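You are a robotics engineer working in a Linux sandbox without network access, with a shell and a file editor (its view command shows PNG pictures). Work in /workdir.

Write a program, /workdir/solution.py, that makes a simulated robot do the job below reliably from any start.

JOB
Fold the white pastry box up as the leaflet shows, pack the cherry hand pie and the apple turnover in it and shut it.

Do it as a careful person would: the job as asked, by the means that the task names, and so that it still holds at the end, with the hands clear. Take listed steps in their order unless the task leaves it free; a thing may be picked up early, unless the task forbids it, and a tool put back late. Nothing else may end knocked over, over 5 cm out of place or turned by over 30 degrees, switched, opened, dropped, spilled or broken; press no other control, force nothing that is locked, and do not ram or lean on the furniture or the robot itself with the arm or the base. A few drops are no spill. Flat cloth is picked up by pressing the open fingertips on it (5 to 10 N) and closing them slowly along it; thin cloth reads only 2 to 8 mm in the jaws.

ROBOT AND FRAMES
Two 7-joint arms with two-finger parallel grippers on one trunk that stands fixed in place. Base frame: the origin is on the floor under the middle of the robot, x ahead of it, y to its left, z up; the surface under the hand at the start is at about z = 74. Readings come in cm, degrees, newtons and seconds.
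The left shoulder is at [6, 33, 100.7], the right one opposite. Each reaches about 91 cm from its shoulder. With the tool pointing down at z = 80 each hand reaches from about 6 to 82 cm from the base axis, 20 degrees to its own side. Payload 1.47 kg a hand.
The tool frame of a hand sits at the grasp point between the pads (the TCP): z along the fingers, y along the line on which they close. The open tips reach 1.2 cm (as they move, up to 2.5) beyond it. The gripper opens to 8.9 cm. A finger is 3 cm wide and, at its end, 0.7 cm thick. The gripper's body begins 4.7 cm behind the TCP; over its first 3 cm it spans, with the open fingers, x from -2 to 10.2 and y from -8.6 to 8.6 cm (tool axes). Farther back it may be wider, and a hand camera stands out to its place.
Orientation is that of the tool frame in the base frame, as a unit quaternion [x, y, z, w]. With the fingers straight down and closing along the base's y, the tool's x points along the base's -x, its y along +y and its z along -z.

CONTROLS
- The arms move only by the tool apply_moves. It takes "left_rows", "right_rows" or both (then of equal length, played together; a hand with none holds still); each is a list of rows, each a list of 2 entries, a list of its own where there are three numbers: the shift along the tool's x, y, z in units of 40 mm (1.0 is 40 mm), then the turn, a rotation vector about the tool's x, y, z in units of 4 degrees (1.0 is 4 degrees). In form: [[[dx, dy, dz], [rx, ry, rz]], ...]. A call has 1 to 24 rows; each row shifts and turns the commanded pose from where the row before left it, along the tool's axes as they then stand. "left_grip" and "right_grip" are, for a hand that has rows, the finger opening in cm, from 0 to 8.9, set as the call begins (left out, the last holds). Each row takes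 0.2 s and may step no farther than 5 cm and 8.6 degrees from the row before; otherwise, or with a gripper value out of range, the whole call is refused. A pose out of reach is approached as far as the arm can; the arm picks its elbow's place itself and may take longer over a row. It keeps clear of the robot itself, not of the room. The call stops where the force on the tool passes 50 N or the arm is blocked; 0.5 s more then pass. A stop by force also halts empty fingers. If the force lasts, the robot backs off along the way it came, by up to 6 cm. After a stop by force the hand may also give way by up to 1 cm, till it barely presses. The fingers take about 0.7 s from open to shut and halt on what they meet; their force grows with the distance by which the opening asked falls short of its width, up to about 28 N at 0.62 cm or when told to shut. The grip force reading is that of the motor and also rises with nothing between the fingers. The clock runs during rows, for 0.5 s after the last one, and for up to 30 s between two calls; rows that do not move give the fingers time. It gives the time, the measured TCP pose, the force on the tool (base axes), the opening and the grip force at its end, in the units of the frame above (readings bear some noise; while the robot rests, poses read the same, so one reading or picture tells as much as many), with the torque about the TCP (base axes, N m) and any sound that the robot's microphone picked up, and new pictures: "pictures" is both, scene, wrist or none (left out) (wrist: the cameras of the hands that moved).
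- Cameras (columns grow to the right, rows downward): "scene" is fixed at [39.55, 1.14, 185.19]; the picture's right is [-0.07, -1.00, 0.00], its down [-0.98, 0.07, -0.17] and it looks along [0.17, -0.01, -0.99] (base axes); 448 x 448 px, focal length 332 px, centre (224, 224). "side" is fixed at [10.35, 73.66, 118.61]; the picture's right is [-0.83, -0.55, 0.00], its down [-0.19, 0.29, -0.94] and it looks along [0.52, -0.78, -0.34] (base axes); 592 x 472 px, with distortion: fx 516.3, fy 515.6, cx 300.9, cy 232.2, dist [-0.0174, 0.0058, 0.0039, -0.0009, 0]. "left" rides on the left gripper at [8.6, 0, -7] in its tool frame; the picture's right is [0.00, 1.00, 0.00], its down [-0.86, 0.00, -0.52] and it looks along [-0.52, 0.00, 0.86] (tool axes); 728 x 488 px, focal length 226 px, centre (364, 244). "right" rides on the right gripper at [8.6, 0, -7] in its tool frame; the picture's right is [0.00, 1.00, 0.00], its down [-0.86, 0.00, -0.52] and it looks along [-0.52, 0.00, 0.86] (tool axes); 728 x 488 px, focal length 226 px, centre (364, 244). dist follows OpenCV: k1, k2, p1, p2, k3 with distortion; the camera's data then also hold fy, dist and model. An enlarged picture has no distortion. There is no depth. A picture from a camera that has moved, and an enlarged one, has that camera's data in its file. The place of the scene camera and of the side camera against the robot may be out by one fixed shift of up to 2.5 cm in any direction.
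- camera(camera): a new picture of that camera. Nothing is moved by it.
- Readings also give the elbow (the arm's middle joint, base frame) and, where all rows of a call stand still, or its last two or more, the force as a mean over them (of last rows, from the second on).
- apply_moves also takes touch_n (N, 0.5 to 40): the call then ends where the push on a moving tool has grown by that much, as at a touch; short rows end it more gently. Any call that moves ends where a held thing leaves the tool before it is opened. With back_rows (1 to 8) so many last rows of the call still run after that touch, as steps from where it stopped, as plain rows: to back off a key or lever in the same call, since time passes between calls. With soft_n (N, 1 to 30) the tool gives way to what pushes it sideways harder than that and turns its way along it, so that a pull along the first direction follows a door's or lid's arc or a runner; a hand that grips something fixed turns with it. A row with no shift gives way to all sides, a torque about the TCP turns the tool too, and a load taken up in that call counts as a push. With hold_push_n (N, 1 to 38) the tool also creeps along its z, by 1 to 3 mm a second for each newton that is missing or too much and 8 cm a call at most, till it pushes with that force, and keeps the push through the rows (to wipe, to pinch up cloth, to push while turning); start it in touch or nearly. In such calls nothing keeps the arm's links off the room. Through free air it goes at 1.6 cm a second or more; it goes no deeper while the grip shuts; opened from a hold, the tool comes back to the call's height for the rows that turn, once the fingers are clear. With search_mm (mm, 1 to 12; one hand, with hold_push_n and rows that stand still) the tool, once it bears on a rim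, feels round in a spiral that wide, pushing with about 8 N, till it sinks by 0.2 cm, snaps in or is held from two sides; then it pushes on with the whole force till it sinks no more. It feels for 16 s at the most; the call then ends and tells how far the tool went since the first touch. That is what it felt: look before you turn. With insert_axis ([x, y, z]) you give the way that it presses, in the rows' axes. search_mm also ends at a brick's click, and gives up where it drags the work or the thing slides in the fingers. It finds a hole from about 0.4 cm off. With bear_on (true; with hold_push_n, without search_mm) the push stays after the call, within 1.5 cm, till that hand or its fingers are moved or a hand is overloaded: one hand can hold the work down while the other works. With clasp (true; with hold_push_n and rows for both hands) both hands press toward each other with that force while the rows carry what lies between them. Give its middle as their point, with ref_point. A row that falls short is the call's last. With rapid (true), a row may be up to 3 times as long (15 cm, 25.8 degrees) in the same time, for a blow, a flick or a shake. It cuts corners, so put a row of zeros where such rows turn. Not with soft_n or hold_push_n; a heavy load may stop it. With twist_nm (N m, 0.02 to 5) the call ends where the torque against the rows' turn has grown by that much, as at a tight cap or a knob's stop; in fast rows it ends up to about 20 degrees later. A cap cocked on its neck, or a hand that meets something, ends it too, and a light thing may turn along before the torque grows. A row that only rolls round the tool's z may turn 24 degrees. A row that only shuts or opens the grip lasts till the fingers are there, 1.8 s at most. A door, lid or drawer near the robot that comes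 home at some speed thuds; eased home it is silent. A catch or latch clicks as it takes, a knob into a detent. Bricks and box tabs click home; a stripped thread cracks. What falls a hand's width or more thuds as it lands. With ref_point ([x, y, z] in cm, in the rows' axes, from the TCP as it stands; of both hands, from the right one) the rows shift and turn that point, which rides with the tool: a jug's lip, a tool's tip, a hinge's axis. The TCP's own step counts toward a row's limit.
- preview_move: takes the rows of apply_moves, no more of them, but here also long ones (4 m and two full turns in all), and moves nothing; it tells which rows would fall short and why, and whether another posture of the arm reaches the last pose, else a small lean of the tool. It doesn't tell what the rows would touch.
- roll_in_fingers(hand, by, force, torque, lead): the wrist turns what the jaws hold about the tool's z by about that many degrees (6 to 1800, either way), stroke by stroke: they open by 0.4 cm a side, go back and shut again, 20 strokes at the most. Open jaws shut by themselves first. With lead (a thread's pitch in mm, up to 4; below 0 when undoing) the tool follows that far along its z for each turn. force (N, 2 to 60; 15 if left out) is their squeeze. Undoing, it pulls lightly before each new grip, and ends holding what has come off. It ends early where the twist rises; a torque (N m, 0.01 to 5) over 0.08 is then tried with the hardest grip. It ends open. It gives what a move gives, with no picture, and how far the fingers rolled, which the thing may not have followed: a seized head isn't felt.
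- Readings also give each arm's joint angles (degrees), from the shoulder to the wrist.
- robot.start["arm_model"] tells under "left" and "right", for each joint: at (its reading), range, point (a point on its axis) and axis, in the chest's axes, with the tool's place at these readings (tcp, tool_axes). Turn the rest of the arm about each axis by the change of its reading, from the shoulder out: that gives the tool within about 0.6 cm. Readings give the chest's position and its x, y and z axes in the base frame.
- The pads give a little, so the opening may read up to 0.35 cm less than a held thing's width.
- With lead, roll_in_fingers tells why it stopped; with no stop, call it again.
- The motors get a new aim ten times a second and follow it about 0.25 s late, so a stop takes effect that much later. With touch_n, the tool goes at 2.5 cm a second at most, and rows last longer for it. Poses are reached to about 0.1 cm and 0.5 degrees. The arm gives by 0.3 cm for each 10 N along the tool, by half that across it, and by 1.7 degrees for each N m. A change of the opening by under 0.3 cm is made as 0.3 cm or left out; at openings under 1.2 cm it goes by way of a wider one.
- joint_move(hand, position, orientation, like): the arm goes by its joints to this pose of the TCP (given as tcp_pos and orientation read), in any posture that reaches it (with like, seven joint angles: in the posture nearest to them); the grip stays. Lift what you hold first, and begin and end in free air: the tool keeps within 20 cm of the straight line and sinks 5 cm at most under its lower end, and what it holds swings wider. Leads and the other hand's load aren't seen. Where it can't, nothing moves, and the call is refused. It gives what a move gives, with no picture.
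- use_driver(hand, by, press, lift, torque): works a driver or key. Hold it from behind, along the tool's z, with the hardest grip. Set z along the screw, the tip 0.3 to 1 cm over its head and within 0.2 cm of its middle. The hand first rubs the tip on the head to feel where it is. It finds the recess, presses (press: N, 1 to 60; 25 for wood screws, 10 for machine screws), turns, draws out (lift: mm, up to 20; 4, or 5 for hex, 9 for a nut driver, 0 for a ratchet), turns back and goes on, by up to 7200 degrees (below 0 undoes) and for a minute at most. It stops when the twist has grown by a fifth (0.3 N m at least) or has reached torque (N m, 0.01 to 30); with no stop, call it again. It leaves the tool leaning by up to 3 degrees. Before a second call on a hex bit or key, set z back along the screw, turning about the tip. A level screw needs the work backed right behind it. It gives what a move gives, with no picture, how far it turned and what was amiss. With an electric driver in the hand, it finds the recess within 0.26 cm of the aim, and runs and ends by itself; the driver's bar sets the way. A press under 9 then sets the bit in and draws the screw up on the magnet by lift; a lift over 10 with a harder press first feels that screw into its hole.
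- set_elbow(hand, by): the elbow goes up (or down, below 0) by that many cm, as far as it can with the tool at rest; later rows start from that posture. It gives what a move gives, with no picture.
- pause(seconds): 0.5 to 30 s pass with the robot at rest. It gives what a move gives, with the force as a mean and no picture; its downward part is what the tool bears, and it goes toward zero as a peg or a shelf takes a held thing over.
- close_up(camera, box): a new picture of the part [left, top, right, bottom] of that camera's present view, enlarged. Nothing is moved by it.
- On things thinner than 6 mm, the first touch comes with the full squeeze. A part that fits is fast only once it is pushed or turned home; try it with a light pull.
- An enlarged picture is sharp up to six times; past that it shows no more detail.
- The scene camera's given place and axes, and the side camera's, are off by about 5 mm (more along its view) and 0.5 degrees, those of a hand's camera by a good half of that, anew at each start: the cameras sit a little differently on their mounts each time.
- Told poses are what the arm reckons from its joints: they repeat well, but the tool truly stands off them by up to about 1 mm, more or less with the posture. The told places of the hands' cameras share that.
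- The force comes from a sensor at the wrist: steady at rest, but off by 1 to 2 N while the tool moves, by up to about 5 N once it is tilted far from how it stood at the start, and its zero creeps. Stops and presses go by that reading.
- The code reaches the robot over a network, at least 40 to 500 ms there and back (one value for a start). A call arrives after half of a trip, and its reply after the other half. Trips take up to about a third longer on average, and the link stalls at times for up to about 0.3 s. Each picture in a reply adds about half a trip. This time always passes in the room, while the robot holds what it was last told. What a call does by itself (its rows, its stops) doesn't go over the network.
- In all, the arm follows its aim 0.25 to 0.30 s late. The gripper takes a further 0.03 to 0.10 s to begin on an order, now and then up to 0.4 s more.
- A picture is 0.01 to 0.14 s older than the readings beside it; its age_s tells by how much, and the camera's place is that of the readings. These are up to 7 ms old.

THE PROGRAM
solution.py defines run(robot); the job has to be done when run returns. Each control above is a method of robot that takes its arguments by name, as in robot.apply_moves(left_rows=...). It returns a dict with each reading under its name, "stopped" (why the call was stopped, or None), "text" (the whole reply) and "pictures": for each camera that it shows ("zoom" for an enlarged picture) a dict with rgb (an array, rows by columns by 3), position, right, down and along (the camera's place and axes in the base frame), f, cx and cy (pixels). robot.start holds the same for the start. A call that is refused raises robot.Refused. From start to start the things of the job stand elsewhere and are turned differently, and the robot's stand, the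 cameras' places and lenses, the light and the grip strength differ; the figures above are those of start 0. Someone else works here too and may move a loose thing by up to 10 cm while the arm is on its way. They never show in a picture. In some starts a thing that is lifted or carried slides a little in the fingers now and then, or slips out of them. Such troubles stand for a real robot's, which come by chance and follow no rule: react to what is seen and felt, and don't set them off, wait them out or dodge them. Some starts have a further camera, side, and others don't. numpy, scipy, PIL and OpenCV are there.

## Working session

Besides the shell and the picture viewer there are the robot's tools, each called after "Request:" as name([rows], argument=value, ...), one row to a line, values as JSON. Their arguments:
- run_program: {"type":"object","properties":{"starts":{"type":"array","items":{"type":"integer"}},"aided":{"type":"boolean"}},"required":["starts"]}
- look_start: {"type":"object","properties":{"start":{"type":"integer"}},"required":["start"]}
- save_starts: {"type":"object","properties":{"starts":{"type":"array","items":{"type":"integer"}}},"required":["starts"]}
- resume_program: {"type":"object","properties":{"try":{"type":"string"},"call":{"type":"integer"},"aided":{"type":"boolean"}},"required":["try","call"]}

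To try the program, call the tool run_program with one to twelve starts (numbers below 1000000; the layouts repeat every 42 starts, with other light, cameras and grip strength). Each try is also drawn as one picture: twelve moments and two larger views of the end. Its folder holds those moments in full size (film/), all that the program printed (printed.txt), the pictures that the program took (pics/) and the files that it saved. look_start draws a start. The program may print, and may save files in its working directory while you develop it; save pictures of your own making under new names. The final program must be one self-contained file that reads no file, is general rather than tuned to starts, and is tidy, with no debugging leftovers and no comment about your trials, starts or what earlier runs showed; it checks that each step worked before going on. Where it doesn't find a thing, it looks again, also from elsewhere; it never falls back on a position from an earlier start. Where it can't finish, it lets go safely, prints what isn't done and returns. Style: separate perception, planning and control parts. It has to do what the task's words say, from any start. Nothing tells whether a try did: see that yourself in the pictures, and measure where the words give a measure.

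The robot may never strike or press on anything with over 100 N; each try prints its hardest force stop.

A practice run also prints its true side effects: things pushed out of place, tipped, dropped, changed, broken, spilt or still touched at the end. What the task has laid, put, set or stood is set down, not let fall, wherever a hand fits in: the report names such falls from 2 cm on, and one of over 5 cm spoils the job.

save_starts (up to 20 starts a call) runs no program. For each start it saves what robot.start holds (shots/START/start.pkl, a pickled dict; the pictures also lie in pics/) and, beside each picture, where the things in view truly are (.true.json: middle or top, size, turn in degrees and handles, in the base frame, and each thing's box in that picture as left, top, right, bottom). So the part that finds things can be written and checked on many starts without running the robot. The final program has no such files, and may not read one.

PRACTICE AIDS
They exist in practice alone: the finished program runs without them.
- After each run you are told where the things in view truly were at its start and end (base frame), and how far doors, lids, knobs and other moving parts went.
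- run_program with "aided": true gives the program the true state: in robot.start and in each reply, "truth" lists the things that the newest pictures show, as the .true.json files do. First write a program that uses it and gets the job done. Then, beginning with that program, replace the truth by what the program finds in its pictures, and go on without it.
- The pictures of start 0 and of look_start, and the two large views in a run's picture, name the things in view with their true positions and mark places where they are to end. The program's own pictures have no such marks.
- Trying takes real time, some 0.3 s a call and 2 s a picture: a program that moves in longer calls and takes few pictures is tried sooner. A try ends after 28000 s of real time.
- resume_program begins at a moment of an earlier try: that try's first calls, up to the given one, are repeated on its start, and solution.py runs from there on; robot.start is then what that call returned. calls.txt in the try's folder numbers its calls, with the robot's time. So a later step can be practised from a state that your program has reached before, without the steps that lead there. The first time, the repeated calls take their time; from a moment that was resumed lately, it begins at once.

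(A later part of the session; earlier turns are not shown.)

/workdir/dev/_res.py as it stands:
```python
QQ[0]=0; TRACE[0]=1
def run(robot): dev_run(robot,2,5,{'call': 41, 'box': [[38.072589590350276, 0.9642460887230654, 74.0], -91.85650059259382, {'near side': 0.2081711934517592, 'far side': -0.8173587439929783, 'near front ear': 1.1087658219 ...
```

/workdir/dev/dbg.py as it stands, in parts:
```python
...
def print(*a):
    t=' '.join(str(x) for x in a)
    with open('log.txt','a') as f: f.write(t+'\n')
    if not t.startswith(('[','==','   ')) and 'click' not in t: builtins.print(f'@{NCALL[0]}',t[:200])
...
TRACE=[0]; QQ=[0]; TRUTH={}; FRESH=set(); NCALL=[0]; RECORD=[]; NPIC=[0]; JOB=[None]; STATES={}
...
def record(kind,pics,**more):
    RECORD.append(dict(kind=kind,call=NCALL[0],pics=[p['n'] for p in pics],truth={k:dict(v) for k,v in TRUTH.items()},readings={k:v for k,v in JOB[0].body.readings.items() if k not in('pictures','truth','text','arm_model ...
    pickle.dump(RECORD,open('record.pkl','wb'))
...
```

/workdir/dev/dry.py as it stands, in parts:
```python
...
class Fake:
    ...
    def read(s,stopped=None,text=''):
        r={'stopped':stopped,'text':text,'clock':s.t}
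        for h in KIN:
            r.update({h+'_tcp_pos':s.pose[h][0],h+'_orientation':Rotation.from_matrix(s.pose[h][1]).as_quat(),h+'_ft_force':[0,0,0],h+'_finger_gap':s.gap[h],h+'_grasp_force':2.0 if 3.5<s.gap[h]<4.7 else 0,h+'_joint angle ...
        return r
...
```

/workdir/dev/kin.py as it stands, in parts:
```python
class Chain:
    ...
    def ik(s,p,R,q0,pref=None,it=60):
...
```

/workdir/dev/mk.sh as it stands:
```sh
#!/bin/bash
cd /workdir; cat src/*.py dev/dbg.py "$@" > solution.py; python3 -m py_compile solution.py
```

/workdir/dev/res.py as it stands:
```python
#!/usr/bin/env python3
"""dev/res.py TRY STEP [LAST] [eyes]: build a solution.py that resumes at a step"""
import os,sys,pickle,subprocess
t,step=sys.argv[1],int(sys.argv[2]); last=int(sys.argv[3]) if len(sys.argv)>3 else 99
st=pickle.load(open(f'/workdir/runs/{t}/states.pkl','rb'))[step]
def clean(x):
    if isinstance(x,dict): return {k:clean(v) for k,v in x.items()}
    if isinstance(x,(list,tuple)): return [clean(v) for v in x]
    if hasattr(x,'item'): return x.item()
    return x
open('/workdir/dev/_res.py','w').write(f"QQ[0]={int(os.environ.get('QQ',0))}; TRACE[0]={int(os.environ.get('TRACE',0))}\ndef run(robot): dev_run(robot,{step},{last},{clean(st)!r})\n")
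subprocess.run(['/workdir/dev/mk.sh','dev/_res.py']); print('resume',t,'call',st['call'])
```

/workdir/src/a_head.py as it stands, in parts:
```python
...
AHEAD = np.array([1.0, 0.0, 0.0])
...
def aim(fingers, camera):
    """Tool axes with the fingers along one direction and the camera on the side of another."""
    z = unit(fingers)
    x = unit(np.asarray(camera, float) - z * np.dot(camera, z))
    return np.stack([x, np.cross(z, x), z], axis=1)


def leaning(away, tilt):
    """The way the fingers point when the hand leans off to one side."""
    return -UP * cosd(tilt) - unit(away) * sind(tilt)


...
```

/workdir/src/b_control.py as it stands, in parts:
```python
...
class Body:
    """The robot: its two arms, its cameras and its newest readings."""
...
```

View /tmp/m.png

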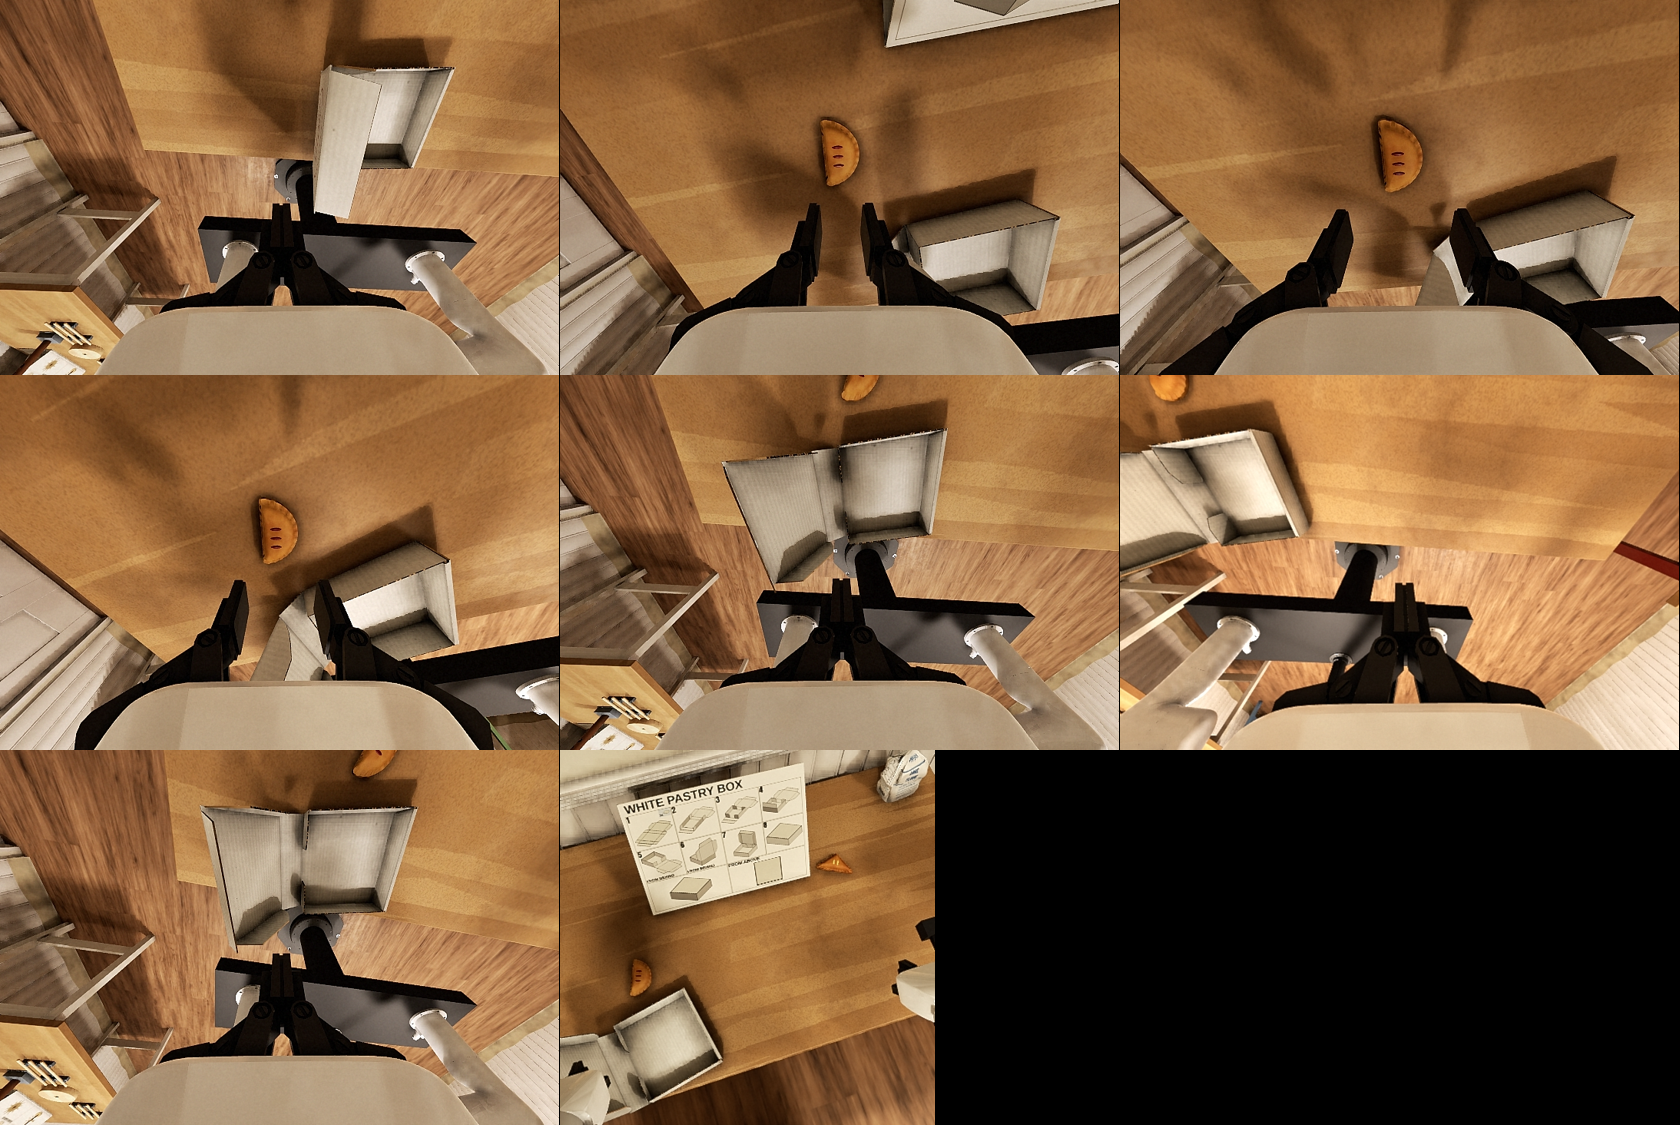

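```bash
cd /workdir; cat > dev/x2.py <<'E'
E
QQ=1 TRACE=2 dev/res.py 052_start1 9 9; cat >> dev/_res.py <<'E'
_oc=Body.call
def _lim(self,control,**a):
    if NCALL[0]>366: raise SystemExit
    return _oc(self,control,**a)
Body.call=_lim
E
dev/mk.sh dev/_res.py
```

```text
resume 052_start1 call 326
```

Request:
resume_program(try="052_start1", call=326, aided=true)

```text
start 1: the program ran to its end; ended at 735 s after 24 calls; force stops 1, the hardest at 139 N; side effects: none; picture: runs/053_start1/film.png
truly, at the start (base frame, cm): white pastry box middle [65.2, -17.5, 74.1], turned 24.0 degrees; cherry hand pie middle [74.0, 20.2, 75.0], turned 173.0 degrees; white pastry box inside top [65.2, -17.4, 74.2], turned 24.0 degrees; apple turnover middle [85.3, -36.7, 75.0], turned -117.0 degrees; white pastry box left front ear middle [59.3, -33.0, 74.1], turned to -0.0 degrees (shut 90.0, open 0.0); white pastry box left side middle [54.5, -22.4, 74.1], turned to 0.0 degrees (shut 90.0, open 0.0); white pastry box left back ear middle [49.7, -11.8, 74.1], turned to 0.0 degrees (shut 90.0, open 0.0); white pastry box front wall middle [70.0, -28.2, 74.1], turned to -0.0 degrees (shut 90.0, open 0.0); white pastry box wall top middle [71.3, -30.9, 74.1], turned to -0.0 degrees (shut 90.0, open 0.0); white pastry box inner wall middle [72.5, -33.5, 74.1], turned to -0.0 degrees (shut 90.0, open 0.0); white pastry box back wall middle [60.4, -6.9, 74.1], turned to -0.0 degrees (shut 90.0, open 0.0); white pastry box left lid wing middle [45.6, -0.8, 74.1], turned to 0.0 degrees (shut 90.0, open 0.0)
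truly, at the end (base frame, cm): white pastry box middle [50.7, 17.9, 74.4], turned 16.0 degrees; cherry hand pie middle [55.5, -0.6, 75.0], turned 106.0 degrees; white pastry box inside top [50.7, 18.0, 74.5], turned 16.0 degrees; apple turnover middle [85.3, -36.7, 75.0], turned -117.0 degrees; white pastry box wall top middle [53.2, 9.3, 79.5], turned to 96.4 degrees (shut 90.0, open 0.0); white pastry box front wall middle [53.2, 9.2, 76.8], turned to 89.5 degrees (shut 90.0, open 0.0); white pastry box inner wall middle [53.1, 9.7, 76.8], turned to 82.8 degrees (shut 90.0, open 0.0); white pastry box right front ear middle [59.1, 11.1, 76.8], turned to 89.6 degrees (shut 90.0, open 0.0); white pastry box left front ear middle [47.2, 7.7, 76.8], turned to 89.6 degrees (shut 90.0, open 0.0); white pastry box right side middle [59.5, 20.3, 77.1], turned to 89.8 degrees (shut 90.0, open 0.0); white pastry box left side middle [42.0, 15.3, 77.1], turned to 89.8 degrees (shut 90.0, open 0.0); white pastry box right back ear middle [54.3, 28.0, 77.3], turned to 89.5 degrees (shut 90.0, open 0.0); white pastry box left back ear middle [42.3, 24.5, 77.3], turned to 89.9 degrees (shut 90.0, open 0.0); white pastry box back wall middle [47.5, 29.1, 74.4], turned to -7.1 degrees (shut 90.0, open 0.0); leaflet middle [93.8, -8.3, 87.3], turned -92.0 degrees; white pastry box lid middle [44.4, 39.9, 74.6], turned to 9.2 degrees (shut 90.0, open 0.0)
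truly, parts that move: white pastry box left front ear turns from 90 (shut) to 0 (open) degrees: -0 at the start, -77.1 to 144.8 on the way, 89.6 at the end; white pastry box left side turns from 90 (shut) to 0 (open) degrees: 0 at the start, 0 to 164 on the way, 89.8 at the end; white pastry box left back ear turns from 90 (shut) to 0 (open) degrees: 0 at the start, -80.8 to 165.5 on the way, 89.9 at the end; white pastry box front wall turns from 90 (shut) to 0 (open) degrees: -0 at the start, -0 to 90.5 on the way, 89.5 at the end; white pastry box wall top turns from 90 (shut) to 0 (open) degrees: -0 at the start, -0.7 to 96.5 on the way, 96.4 at the end; white pastry box inner wall turns from 90 (shut) to 0 (open) degrees: -0 at the start, -0.8 to 130.3 on the way, 82.8 at the end; white pastry box back wall turns from 90 (shut) to 0 (open) degrees: -0 at the start, -40 to 90.5 on the way, -7.1 at the end; white pastry box left lid wing turns from 90 (shut) to 0 (open) degrees: 0 at the start, 0 to 171 on the way, 94.1 at the end
@347 The cherry hand pie was not carried all the way, as a move was stopped: stopped in row 7 (left hand): the force on the tool passed its limit at 139 N (the readings are from after the stop); the comman
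@350 DONE
```

```bash
cd /workdir; cat runs/053_start1/log.txt | cut -c1-250; ls runs/053_start1/pics | grep png | tr '\n' ' '
```

```text
== 9 packing the cherry hand pie @326
   327 R tip [-2.7 36.  35.9] f [ 0.2  0.8 -0.2] gap 0.00/22.6 n=7 q [ -2 -42  -6 141   1  47  -8] F tip [ -8.9 -39.7  35.8] f [ 0.4 -1.5  0. ] gap 0.00/22.7 n=7 q [ 28 -49 -27 140 -28  52  14] | (52.0,2.4,95) NFE=90 FFE=90 NBE=90 FBE=90 FW=90 WT=84 
   328 R tip [21.  16.8 13.3] f [ 0.   1.3 -0.1] gap 2.99/0.1 n=9 q [ 8 35  4 83 -3 53  2] | (52.0,2.4,95) FS=89 
[329] pastries c [74.1 20.2] 173 err 0.1 -0
   330 R tip [30.5 14.   3.8] f [-0.1  0.8 -0.2] gap 2.99/0.1 n=4 q [ 9 53  2 76 -4 26  2] | (52.0,2.4,95)  
   331 R tip [30.5 14.1  1.3] f [-0.3  0.6 -0.2] gap 2.99/0.1 n=5 q [ 9 55  2 75 -4 24  2] | (52.0,2.4,95)  
   332 R tip [24.9 15.6  1.4] f [0.4 1.  1.5] gap 2.99/0.1 n=6 q [ 8 44  2 96 -4 14  3] | (50.7,1.0,107) BW=40 LID=34 
   333 R tip [26.3 15.2  1.7] f [0.2 0.7 0.1] gap 2.99/0.1 n=1 q [ 8 46  2 91 -4 17  2] | (50.7,1.4,106) BW=36 LID=31 
   334 R tip [26.4 15.2  5.9] f [-0.1  0.7  0.2] gap 2.99/0.1 n=1 q [ 8 42  3 91 -4 21  2] | (50.7,1.8,106)  
   335 R tip [18.7 17.3 10.1] f [0.2 1.6 0.1] gap 7.20/0.1 n=5 q [ 9 40  3 77 -2 63  5] | (50.8,2.5,106)  
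[336] pastries c [70.2 20.8] 173 err 0.1 -2
   337 R tip [19.5 16.9  3.1] f [-0.   1.  -0.4] gap 7.20/0.1 n=3 q [ 9 47  3 77 -2 57  5] | (51.0,3.3,105)  
   338 R tip [19.6 16.8  0.3] f [ 0.1  0.9 -0.1] gap 7.20/0.0 n=5 q [ 9 49  2 78 -3 53  5] | (51.1,4.0,105)  
   339 R tip [19.6 16.8  0.3] f [ 0.1  0.8 -0.1] gap 5.80/0.0 n=2 q [ 9 49  2 78 -3 53  5] | (51.1,4.5,105)  
   340 R tip [19.6 16.8  0.3] f [0.1 0.7 0. ] gap 5.51/0.1 n=2 q [ 9 49  2 78 -3 53  5] | (51.2,4.9,104)  
   341 R tip [19.6 16.8  0.3] f [ 0.2  0.8 -0.2] gap 5.18/0.1 n=2 q [ 9 49  2 78 -3 53  5] | (51.2,5.3,104)  
   342 R tip [19.6 16.9  0.3] f [-0.   0.9  0. ] gap 4.93/0.3 n=2 q [ 9 49  2 78 -3 53  5] | (51.3,5.7,104)  
   343 R tip [19.6 16.8  0.3] f [ 0.1  1.1 -0.8] gap 4.64/0.9 n=2 q [ 9 49  2 78 -3 52  5] | (51.4,6.3,104) NS=89 stopped in row 2 (left hand): the held thing left the tool; 
   344 R tip [19.6 16.8  0.3] f [-0.2  1.1 -0.1] gap 4.39/5.9 n=2 q [ 9 49  2 78 -3 52  5] | (51.4,6.9,104)  stopped in row 2 (left hand): the held thing left the tool; 
   345 R tip [ 8.8 -0.8  7.2] f [ 0.1  1.  -0.6] gap 4.32/2.4 n=24 q [ 14  40  20  84 -15  58 -47] | (51.6,8.9,103)  
   346 R tip [ 3.6 -0.8  7.2] f [-0.   1.  -0.1] gap 4.32/2.4 n=3 q [ 14  32  22  98 -14  53 -44] | (51.7,9.3,102)  
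   347 R tip [ 3.7 -0.7  1.2] f [-0.2  1.4  2.6] gap 4.07/0.0 n=7 q [ 15  38  20  99 -17  46 -42] | (52.2,8.2,102) WT=96 IW=83 BW=-40 LID=4 stopped in row 7 (left hand): the force on the tool passed i
The cherry hand pie was not carried all the way, as a move was stopped: stopped in row 7 (left hand): the force on the tool passed its limit at 139 N (the readings are from after the stop); the commanded pose is now the measured one.
   348 R tip [ 3.7 -0.6  1. ] f [-0.3  1.   0.4] gap 5.04/0.0 n=2 q [ 15  39  20  98 -17  47 -42] | (52.4,8.2,102)  
   349 R tip [ 3.6 -0.6 12. ] f [ 0.1  1.  -0.2] gap 5.04/0.1 n=5 q [ 13  29  23  94 -13  60 -45] | (50.7,17.9,106) BW=-7 LID=9 
[350] pastries c [55.7 -0.7] 108 err 0.3 +2
DONE
374_right.png 375_scene.png 376_scene.png 377_left.png 378_scene.png 379_scene.png 380_scene.png 381_scene.png 382_scene.png 383_scene.png 384_left.png 385_scene.png 386_scene.png 387_scene.png 388_scene.png 389_scene.png 390_scene.png 391_scene.png 392_scene.png 393_scene.png 394_scene.png 395_scene.png 396_scene.png 397_scene.png 398_left.png 
```

```bash
cd /workdir; for s in 10 18 19; do echo "--- $s"; grep -A40 "== 8" runs/052_start$s/log.txt | cut -c1-200; grep "== 1 " runs/052_start$s/log.txt; done; cat dev/kin.py | head -60; grep -l "moved away" runs/*/log.txt
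```

```text
--- 10
== 8 standing the lid up @336
[340] pastries c [60.5 37.7] 84 err 0.4 -6 a [ 77.3 -24.9] -13 err 0.3 +2
[343] 735s lr (41.2,-33.5,90)  | q 0.94 err -0.03 -0.11 +0.5  cpu 0.1
[353] 754s lr (44.0,-6.4,90)  | q 0.95 err +0.04 -0.11 -0.3  cpu 0.1
[368] 797s lr (44.1,-6.6,89) BW=46 LID=35 | q 0.97 err -0.01 -0.23 +0.1  cpu 1.9
== 9 packing the cherry hand pie @368
[371] pastries c [60.3 37.5] 92 err 0.6 +2
[385] pastries c [47.6 -7.3] 86 err 0.2 -3
== 10 packing the apple turnover @385
  !! 386 left hand out of reach, : row 5 (row 5: joint 1 at its end (1 is at the shoulder); short by 3.2 cm and 0.0 degrees)
Trying again, as the left hand did not get where it was sent.
  !! 390 left hand out of reach, : row 1 (row 1: joint 1 at its end (1 is at the shoulder); short by 1.3 cm and 0.0 degrees)
[391] joint_move left [175 -50 -93  75 -51  97 -19] -> [39  4  5 95  0 80 44] dt 3.6 
[394] 848s lr (44.1,-6.6,89) NBE=93 | q 0.97 err +0.00 -0.22 +0.1  cpu 3.3
[397] pastries a [ 77.5 -24.9] -14 err 0.2 +1
[404] pastries a [ 72.1 -24.8] -41 err 0.1 -2
[416] pastries c [47.7 -7.2] 86 err 0.1 -3 a [40.5 -7.6] -90 err 0.2 -1
== 11 shutting the box @416
[419] 898s lr (44.1,-6.6,89)  | q 0.97 err -0.00 -0.23 +0.1  cpu 0.1
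[440] 950s lr (44.2,-6.9,89) FS=92 BW=89 LID=92 FL=75 | q 0.97 err -0.04 -0.15 +0.3  cpu 1.9
DONE
== 1 laying the blank at the table's edge @21 edge 31.4 table 74.00
--- 18
== 8 standing the lid up @329
[333] pastries c [66.8 34.6] -66 err 0.4 -1 a [ 59.8 -38.9] -108 err 0.3 +4
[336] 699s lr (36.3,36.8,-90)  | q 0.94 err -0.01 +0.10 +0.1  cpu 0.1
[346] 718s lr (39.0,9.9,-90)  | q 0.97 err -0.02 +0.05 +0.2  cpu 0.1
[361] 761s lr (38.9,9.8,-90) BW=47 LID=34 | q 0.92 err -0.07 +0.14 +0.0  cpu 2.1
== 9 packing the cherry hand pie @361
[364] pastries c [67.1 34.8] -68 err 0.1 -3
[378] pastries c [35.3 10.7] -85 err 0.1 +3
== 10 packing the apple turnover @378
[380] joint_move left [ 139   46 -158  139   33   55  -33] -> [ -9 -42   0 141   7  47 -13] dt 4.6 
[382] pastries a [ 60.1 -38.7] -112 err 0.4 +0
  !! 391 right hand out of reach, : row 12 (row 12: joint 1 at its end (1 is at the shoulder); short by 1.6 cm and 0.0 degrees)
The apple turnover was not carried all the way, as the right hand did not get where it was sent.
  !! 394 right hand out of reach, : row 2 (row 2: joint 1 at its end (1 is at the shoulder); short by 1.1 cm and 0.0 degrees)
Trying again, as the right hand did not get where it was sent.
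  !! 398 right hand out of reach, : row 2 (row 2: joint 1 at its end (1 is at the shoulder); short by 2.0 cm and 0.0 degrees)
[399] joint_move right [175 -70 -94  84 -70  88 -11] -> [47 10 -3 97  0 73 45] dt 3.5 
[402] 844s lr (37.8,9.8,-89) NS=89 NBE=93 NW=94 FWG=98 | q 0.91 err +0.07 +0.07 -0.0  cpu 3.5
[405] pastries c [34.4 10.7] -90 err 0.5 +0 a [53.3  9.2] 97 err 0.4 -180 BAD
[407] pastries c [34.6 10.6] -90 err 0.3 +0 a [53.1  9.2] 97 err 0.4 -180 BAD
[419] pastries c [34.7 10.6] -90 err 0.2 +0 a [41.4 10.6] 92 err 0.4 -179 BAD
== 11 shutting the box @419
[422] 882s lr (37.6,9.8,-89)  | q 0.91 err -0.08 +0.06 -0.0  cpu 0.1
[443] 935s lr (37.6,10.1,-89) FS=92 BW=88 LID=93 FL=77 | q 0.98 err +0.03 -0.10 -0.2  cpu 2.0
DONE
== 1 laying the blank at the table's edge @21 edge 26.5 table 74.00
--- 19
== 8 standing the lid up @301
[305] pastries c [60.9 39.1] -98 err 0.3 +4 a [ 77.3 -39.3] -13 err 0.8 +2
[308] 670s lr (41.3,33.5,-89)  | q 0.89 err -0.13 -0.13 +0.5  cpu 0.1
[318] 690s lr (44.2,6.1,-90)  | q 0.92 err -0.04 -0.03 -0.1  cpu 0.1
[333] 732s lr (44.2,6.1,-89) BW=45 LID=35 | q 0.93 err -0.15 +0.07 -0.1  cpu 2.0
== 9 packing the cherry hand pie @333
[336] pastries c [60.8 39.1] -101 err 0.2 +0
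[349] pastries c [40.4  7. ] -85 err 0.4 +4
== 10 packing the apple turnover @349
[352] pastries a [ 77.8 -39.3] -14 err 0.4 +2
[359] pastries a [ 73.  -38.3] -47 err 0.3 +1
[361] pastries a [ 73.  -38.3] -47 err 0.3 +1
[374] pastries c [40.5  6.9] -90 err 0.3 -1 a [47.6  7.3] 92 err 0.3 +2
== 11 shutting the box @374
[377] 817s lr (44.2,6.1,-89)  | q 0.91 err -0.09 +0.06 -0.2  cpu 0.1
[398] 871s lr (44.2,6.5,-90) NS=92 FS=92 BW=88 LID=93 FL=76 | q 0.96 err -0.09 -0.09 +0.4  cpu 1.9
DONE
== 1 laying the blank at the table's edge @21 edge 31.5 table 74.00
class Chain:
    def __init__(s,model,chest):
        s.at=np.array(model['at']); s.lo,s.hi=np.array(model['range']).T
        s.pt=np.array(model['point'])+chest; s.ax=np.array([unit(a) for a in model['axis']])
        s.tcp=np.array(model['tcp'])+chest; s.R=np.array(model['tool_axes']).T
        u,_,vt=np.linalg.svd(s.R); s.R=u@vt
    def fk(s,q,full=False):
        R=np.eye(3); t=np.zeros(3); pts=[]; axs=[]
        for i in range(7):
            pts.append(R@s.pt[i]+t); axs.append(R@s.ax[i])
            a=s.ax[i]; th=np.radians(q[i]-s.at[i]); K=np.array([[0,-a[2],a[1]],[a[2],0,-a[0]],[-a[1],a[0],0]])
            Ri=np.eye(3)+np.sin(th)*K+(1-np.cos(th))*K@K
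            t=t+R@(s.pt[i]-Ri@s.pt[i]); R=R@Ri
        if full: return R@s.tcp+t,R@s.R,np.array(pts),np.array(axs)
        return R@s.tcp+t,R@s.R
    def ik(s,p,R,q0,pref=None,it=60):
        q=np.array(q0,float)
        for k in range(it):
            pc,Rc,pts,axs=s.fk(q,True)
            e=np.r_[(p-pc)/30,Rot.from_matrix(R@Rc.T).as_rotvec()]
            J=np.vstack([np.cross(axs,pc-pts).T/30,axs.T])
            Jp=J.T@np.linalg.inv(J@J.T+2e-3*np.eye(6))
            dq=Jp@e
            if pref is not None and k<it-15:
                dq+=(np.eye(7)-np.linalg.pinv(J)@J)@(-np.array([0,0,0.3,0,0,0,0])*np.radians(q-pref))
            m=np.abs(dq).max()
            if m>0.4: dq*=0.4/m
            q=np.clip(q+np.degrees(dq),s.lo+2,s.hi-2)
            if m<1e-4: break
        pc,Rc=s.fk(q)
        return q,np.linalg.norm(p-pc),np.degrees(Rot.from_matrix(R@Rc.T).magnitude())
runs/049_start10/log.txt
```

```bash
cd /workdir; grep -h "joint_move" runs/049_*/log.txt runs/052_start1[089]/log.txt | cut -c1-120; python3 - <<'E'
import pickle,numpy as np
for s in (10,18,19):
    R=pickle.load(open(f'/workdir/runs/052_start{s}/record.pkl','rb'))
    print(s)
    for r in R:
        if r['call']>330:
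            d=r['readings']; print(r['call'],r['kind'],np.round(d['left_joint angles']).astype(int),np.round(d['left_tcp_pos']),np.round(d['right_joint angles']).astype(int),np.round(d['right_tcp_pos']))
S=pickle.load(open('/workdir/shots/0/start.pkl','rb')); print(S['arm_model']['left']['range'])
E
```

```text
[56] joint_move left [ 34  10  18 129 -35  34  81] -> [ 48 -10   0 121   0  70  48] dt 2.0 
[71] joint_move left [ 50  -3   5 131 -21  43  70] -> [ 49 -15   0 125   0  70  50] dt 2.2 
[86] joint_move left [ 48   1  -1 133 -17  38  61] -> [ 43 -15   1 120   0  75  44] dt 1.6 
[82] joint_move right [103 -44 -72 120 -42  81  43] -> [ 13  -8   0 122   0  66  10] dt 2.8 
[72] joint_move right [104 -14 -43 128 -33  57  76] -> [ 33   5  -9 107   1  68  22] dt 2.2 
[212] joint_move right [ 13  -2  31 126   4  30 -54] -> [ 16   8   8 104  -1  68  24] dt 2.3 
[297] joint_move right [-37  26  80 103 -27  74  50] -> [ 25   7   6 105  -1  68  31] dt 2.3 
[214] joint_move right [ 35 -34  17 152  15  35 -57] -> [ 22 -22   1 135   1  67  18] dt 2.4 
[49] joint_move right [ 139   35 -134  135   25   73   -8] -> [ 14 -23   0 135   0  67  14] dt 4.0 
[228] joint_move left [-84  14 112 118 -14  68  24] -> [ 20  -4   3 118   0  67  13] dt 3.2 
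[296] joint_move left [ 43 -40  17 160  43  25 -44] -> [54 20  0 87  0 73 54] dt 2.8 
[391] joint_move left [175 -50 -93  75 -51  97 -19] -> [39  4  5 95  0 80 44] dt 3.6 
[237] joint_move right [ 43 -36  12 155   6  33 -47] -> [ 25 -25   0 137   0  68  22] dt 2.2 
[289] joint_move right [ 59 -37  13 162  22  18 -18] -> [58 20  3 87 -1 73 60] dt 2.4 
[380] joint_move left [ 139   46 -158  139   33   55  -33] -> [ -9 -42   0 141   7  47 -13] dt 4.6 
[399] joint_move right [175 -70 -94  84 -70  88 -11] -> [47 10 -3 97  0 73 45] dt 3.5 
[42] joint_move right [ 139   33 -125  130   28   74    1] -> [ 24 -18   0 131   0  66  25] dt 4.0 
[139] joint_move right [-107   30  155  149   -6   33  136] -> [ 23 -12   1 126   0  66  20] dt 3.9 
[209] joint_move right [ 29 -24  20 145  14  31 -58] -> [ 22 -12   1 125   0  66  20] dt 2.5 
[261] joint_move right [ 45 -40  16 161  41  24 -42] -> [51 20  3 88 -1 72 54] dt 2.9 
10
336 measure [53 20  1 87 -1 73 54] [ 40. -14.  99.] [ 38 -34 -59 127 -30  74  -7] [ 39. -54.  99.]
340 pastries [ 35 -44 -17 139 -28  53  31] [ 45.  27. 112.] [ 37 -44 -18 139 -29  53  31] [ 45. -27. 112.]
343 measure [51 20  3 87 -1 73 54] [ 40. -14.  99.] [ 37 -32 -58 127 -29  74  -8] [ 39. -55.  99.]
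353 measure [ 39 -12 -11 126  -3  66  30] [42. 14. 99.] [ 72 -36 -51 132 -29  74  34] [ 42. -27.  99.]
368 measure [ 46 -14 -16 114  -4  80  31] [ 42.  14. 107.] [ 75 -37 -48 120 -26  88  35] [ 42. -27. 107.]
371 pastries [ 122  -39 -116  105  -40   62  -75] [61. 38. 87.] [ 57 -64 -39 137 -53  70  33] [ 45. -38. 112.]
385 pastries [170 -71 -90  92 -71  90  -9] [48. -7. 88.] [ 57 -64 -39 137 -53  70  33] [ 45. -38. 112.]
394 measure [ 31 -12  -3 113   0  79  28] [ 43.  13. 107.] [ 74 -38 -47 120 -27  88  35] [ 42. -28. 107.]
397 pastries [ 19 -46 -21 140 -19  50   8] [ 45.  38. 112.] [ 146  -55 -115   80  -56   64   28] [ 74. -25.  90.]
404 pastries [ 19 -46 -21 140 -19  50   8] [ 45.  38. 112.] [ 151  -57 -119   73  -49   77   44] [ 70. -26.  87.]
416 pastries [ 19 -46 -21 140 -19  50   8] [ 45.  38. 112.] [126 -14 -87 133 -19  50 142] [40. -7. 88.]
419 measure [ 30 -12  -2 113  -1  79  28] [ 43.  13. 107.] [ 99 -61 -52 118 -45 104  55] [ 42. -28. 107.]
440 measure [ 32 -11  -4 125  -1  66  28] [43. 13. 99.] [ 97 -65 -59 129 -51  96  55] [ 42. -28.  99.]
18
333 pastries [ 29 -42 -13 139 -23  51  27] [ 45.  27. 112.] [ 41 -45 -20 139 -34  55  35] [ 45. -27. 112.]
336 measure [ 25 -36 -55 130 -30  74 -15] [35. 58. 99.] [60 20  0 88  0 73 60] [35. 17. 99.]
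346 measure [ 51 -42 -38 141 -25  76  27] [37. 31. 99.] [ 49 -16 -12 130  -4  67  39] [ 37. -10.  99.]
361 measure [ 56 -42 -35 128 -22  89  29] [ 37.  31. 107.] [ 66 -19 -25 117  -8  80  44] [ 38. -10. 107.]
364 pastries [ 38  46 -54  87  39  67  90] [67. 35. 87.] [ 47 -57 -36 138 -44  62  27] [ 45. -38. 112.]
378 pastries [ 153   26 -117  144   29   52  105] [35. 11. 88.] [ 47 -57 -36 138 -44  62  27] [ 45. -38. 112.]
382 pastries [ -9 -42   0 141   7  47 -13] [ 45.  38. 112.] [ 114  -50 -104  105  -52   69  -45] [ 60. -39.  87.]
402 measure [ -8 -33   9 129   5  83  -1] [ 37.  31. 107.] [ 42 -18  -6 118  -1  80  37] [ 37. -10. 107.]
405 pastries [-18  17  48 120 -16  50 130] [49. 10. 87.] [ 28 -48 -26 140 -27  52  14] [ 45. -38. 112.]
407 pastries [-14  24  45 111 -21  53 138] [53.  9. 87.] [ 28 -48 -26 140 -27  52  14] [ 45. -38. 112.]
419 pastries [-27  -5  59 135   6  47 119] [41. 11. 88.] [ 28 -48 -26 140 -27  52  14] [ 45. -38. 112.]
422 measure [ -7 -36   8 132   5  84   0] [ 36.  31. 107.] [ 41 -19  -3 119  -1  80  37] [ 36. -10. 107.]
443 measure [ -4 -36   7 145   4  71   1] [36. 31. 99.] [ 45 -18  -7 132  -2  66  38] [ 36. -10.  99.]
19
333 measure [ 21 -21 -10 120  -3  80  12] [ 43.  27. 107.] [ 42 -14 -13 114  -3  79  31] [ 42. -14. 107.]
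336 pastries [  9  23 -17 106   8  53  71] [61. 39. 87.] [ 30 -49 -27 139 -29  54  15] [ 45. -38. 112.]
349 pastries [ 42   0  -6 133   0  47 128] [41.  7. 88.] [ 30 -48 -27 139 -29  53  15] [ 45. -38. 112.]
352 pastries [ 43 -55 -35 138 -41  60  25] [ 45.  38. 112.] [ 25  44 -43  81  35  55 -19] [ 74. -39.  90.]
359 pastries [ 43 -55 -35 138 -41  60  25] [ 45.  38. 112.] [ 23  48 -43  76  33  68  -7] [ 70. -39.  87.]
361 pastries [ 43 -55 -35 138 -41  60  25] [ 45.  38. 112.] [ 20  56 -45  62  37  75  26] [ 73. -38.  87.]
374 pastries [ 43 -55 -35 138 -41  60  25] [ 45.  38. 112.] [ 61  27 -20  98  11  57 -54] [48.  7. 88.]
377 measure [ 57 -29 -37 121 -17  83  27] [ 42.  27. 107.] [ 61 -15 -29 113  -7  79  33] [ 43. -14. 107.]
398 measure [ 62 -30 -45 133 -22  71  30] [42. 27. 99.] [ 62 -14 -32 125  -8  66  33] [ 43. -14.  99.]
[[-175.0, 175.0], [-116.0, 118.0], [-175.0, 175.0], [-3.0, 181.0], [-175.0, 175.0], [-95.0, 178.0], [-175.0, 175.0]]
```

```bash
cd /workdir; cat > /tmp/r.py <<'E'
import numpy as np,pickle
exec(open('/workdir/src/a_head.py').read())
Rot=Rotation
exec(open('/workdir/dev/kin.py').read())
S=pickle.load(open('/workdir/shots/0/start.pkl','rb'))
C=Chain(S['arm_model']['left'],np.array(S['chest position']))
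sh=np.array([6,33,100.7])
for tilt in (0,20,35,48,60,-20):
  out=[]
  for z in (76,80,88,99,107,112):
    R=aim(leaning(-AHEAD,tilt),AHEAD); q=np.array([0,15,0,100,0,70,0.]); best=None
    for r in np.arange(45,95,0.5):
        p=np.array([6+r,33,z]); q,e,a=C.ik(p,R,q,it=40)
        if e>0.1 or a>0.5 or q[3]<25: break
        best=r
    w=np.array([6+best,33,z])-26.7*R[:,2]-sh
    out.append(f"z{z}:{best:.0f}/{np.linalg.norm(w):.1f}")
  print(tilt,out)
E
python3 /tmp/r.py
```

```text
0 ['z76:72/72.0', 'z80:72/72.2', 'z88:71/72.4', 'z99:68/72.4', 'z107:64/72.5', 'z112:62/72.3']
20 ['z76:80/70.9', 'z80:80/71.0', 'z88:80/71.5', 'z99:78/72.3', 'z107:74/72.5', 'z112:72/72.6']
35 ['z76:84/69.2', 'z80:85/69.7', 'z88:85/70.3', 'z99:84/71.1', 'z107:81/71.5', 'z112:79/71.8']
48 ['z76:86/67.0', 'z80:88/67.7', 'z88:88/68.4', 'z99:88/69.6', 'z107:86/70.0', 'z112:84/70.5']
60 ['z76:87/64.9', 'z80:88/65.3', 'z88:90/66.4', 'z99:90/67.4', 'z107:88/68.3', 'z112:88/68.9']
-20 ['z76:64/72.6', 'z80:63/72.3', 'z88:62/72.2', 'z99:58/71.6', 'z107:55/71.4', 'z112:52/70.7']
```

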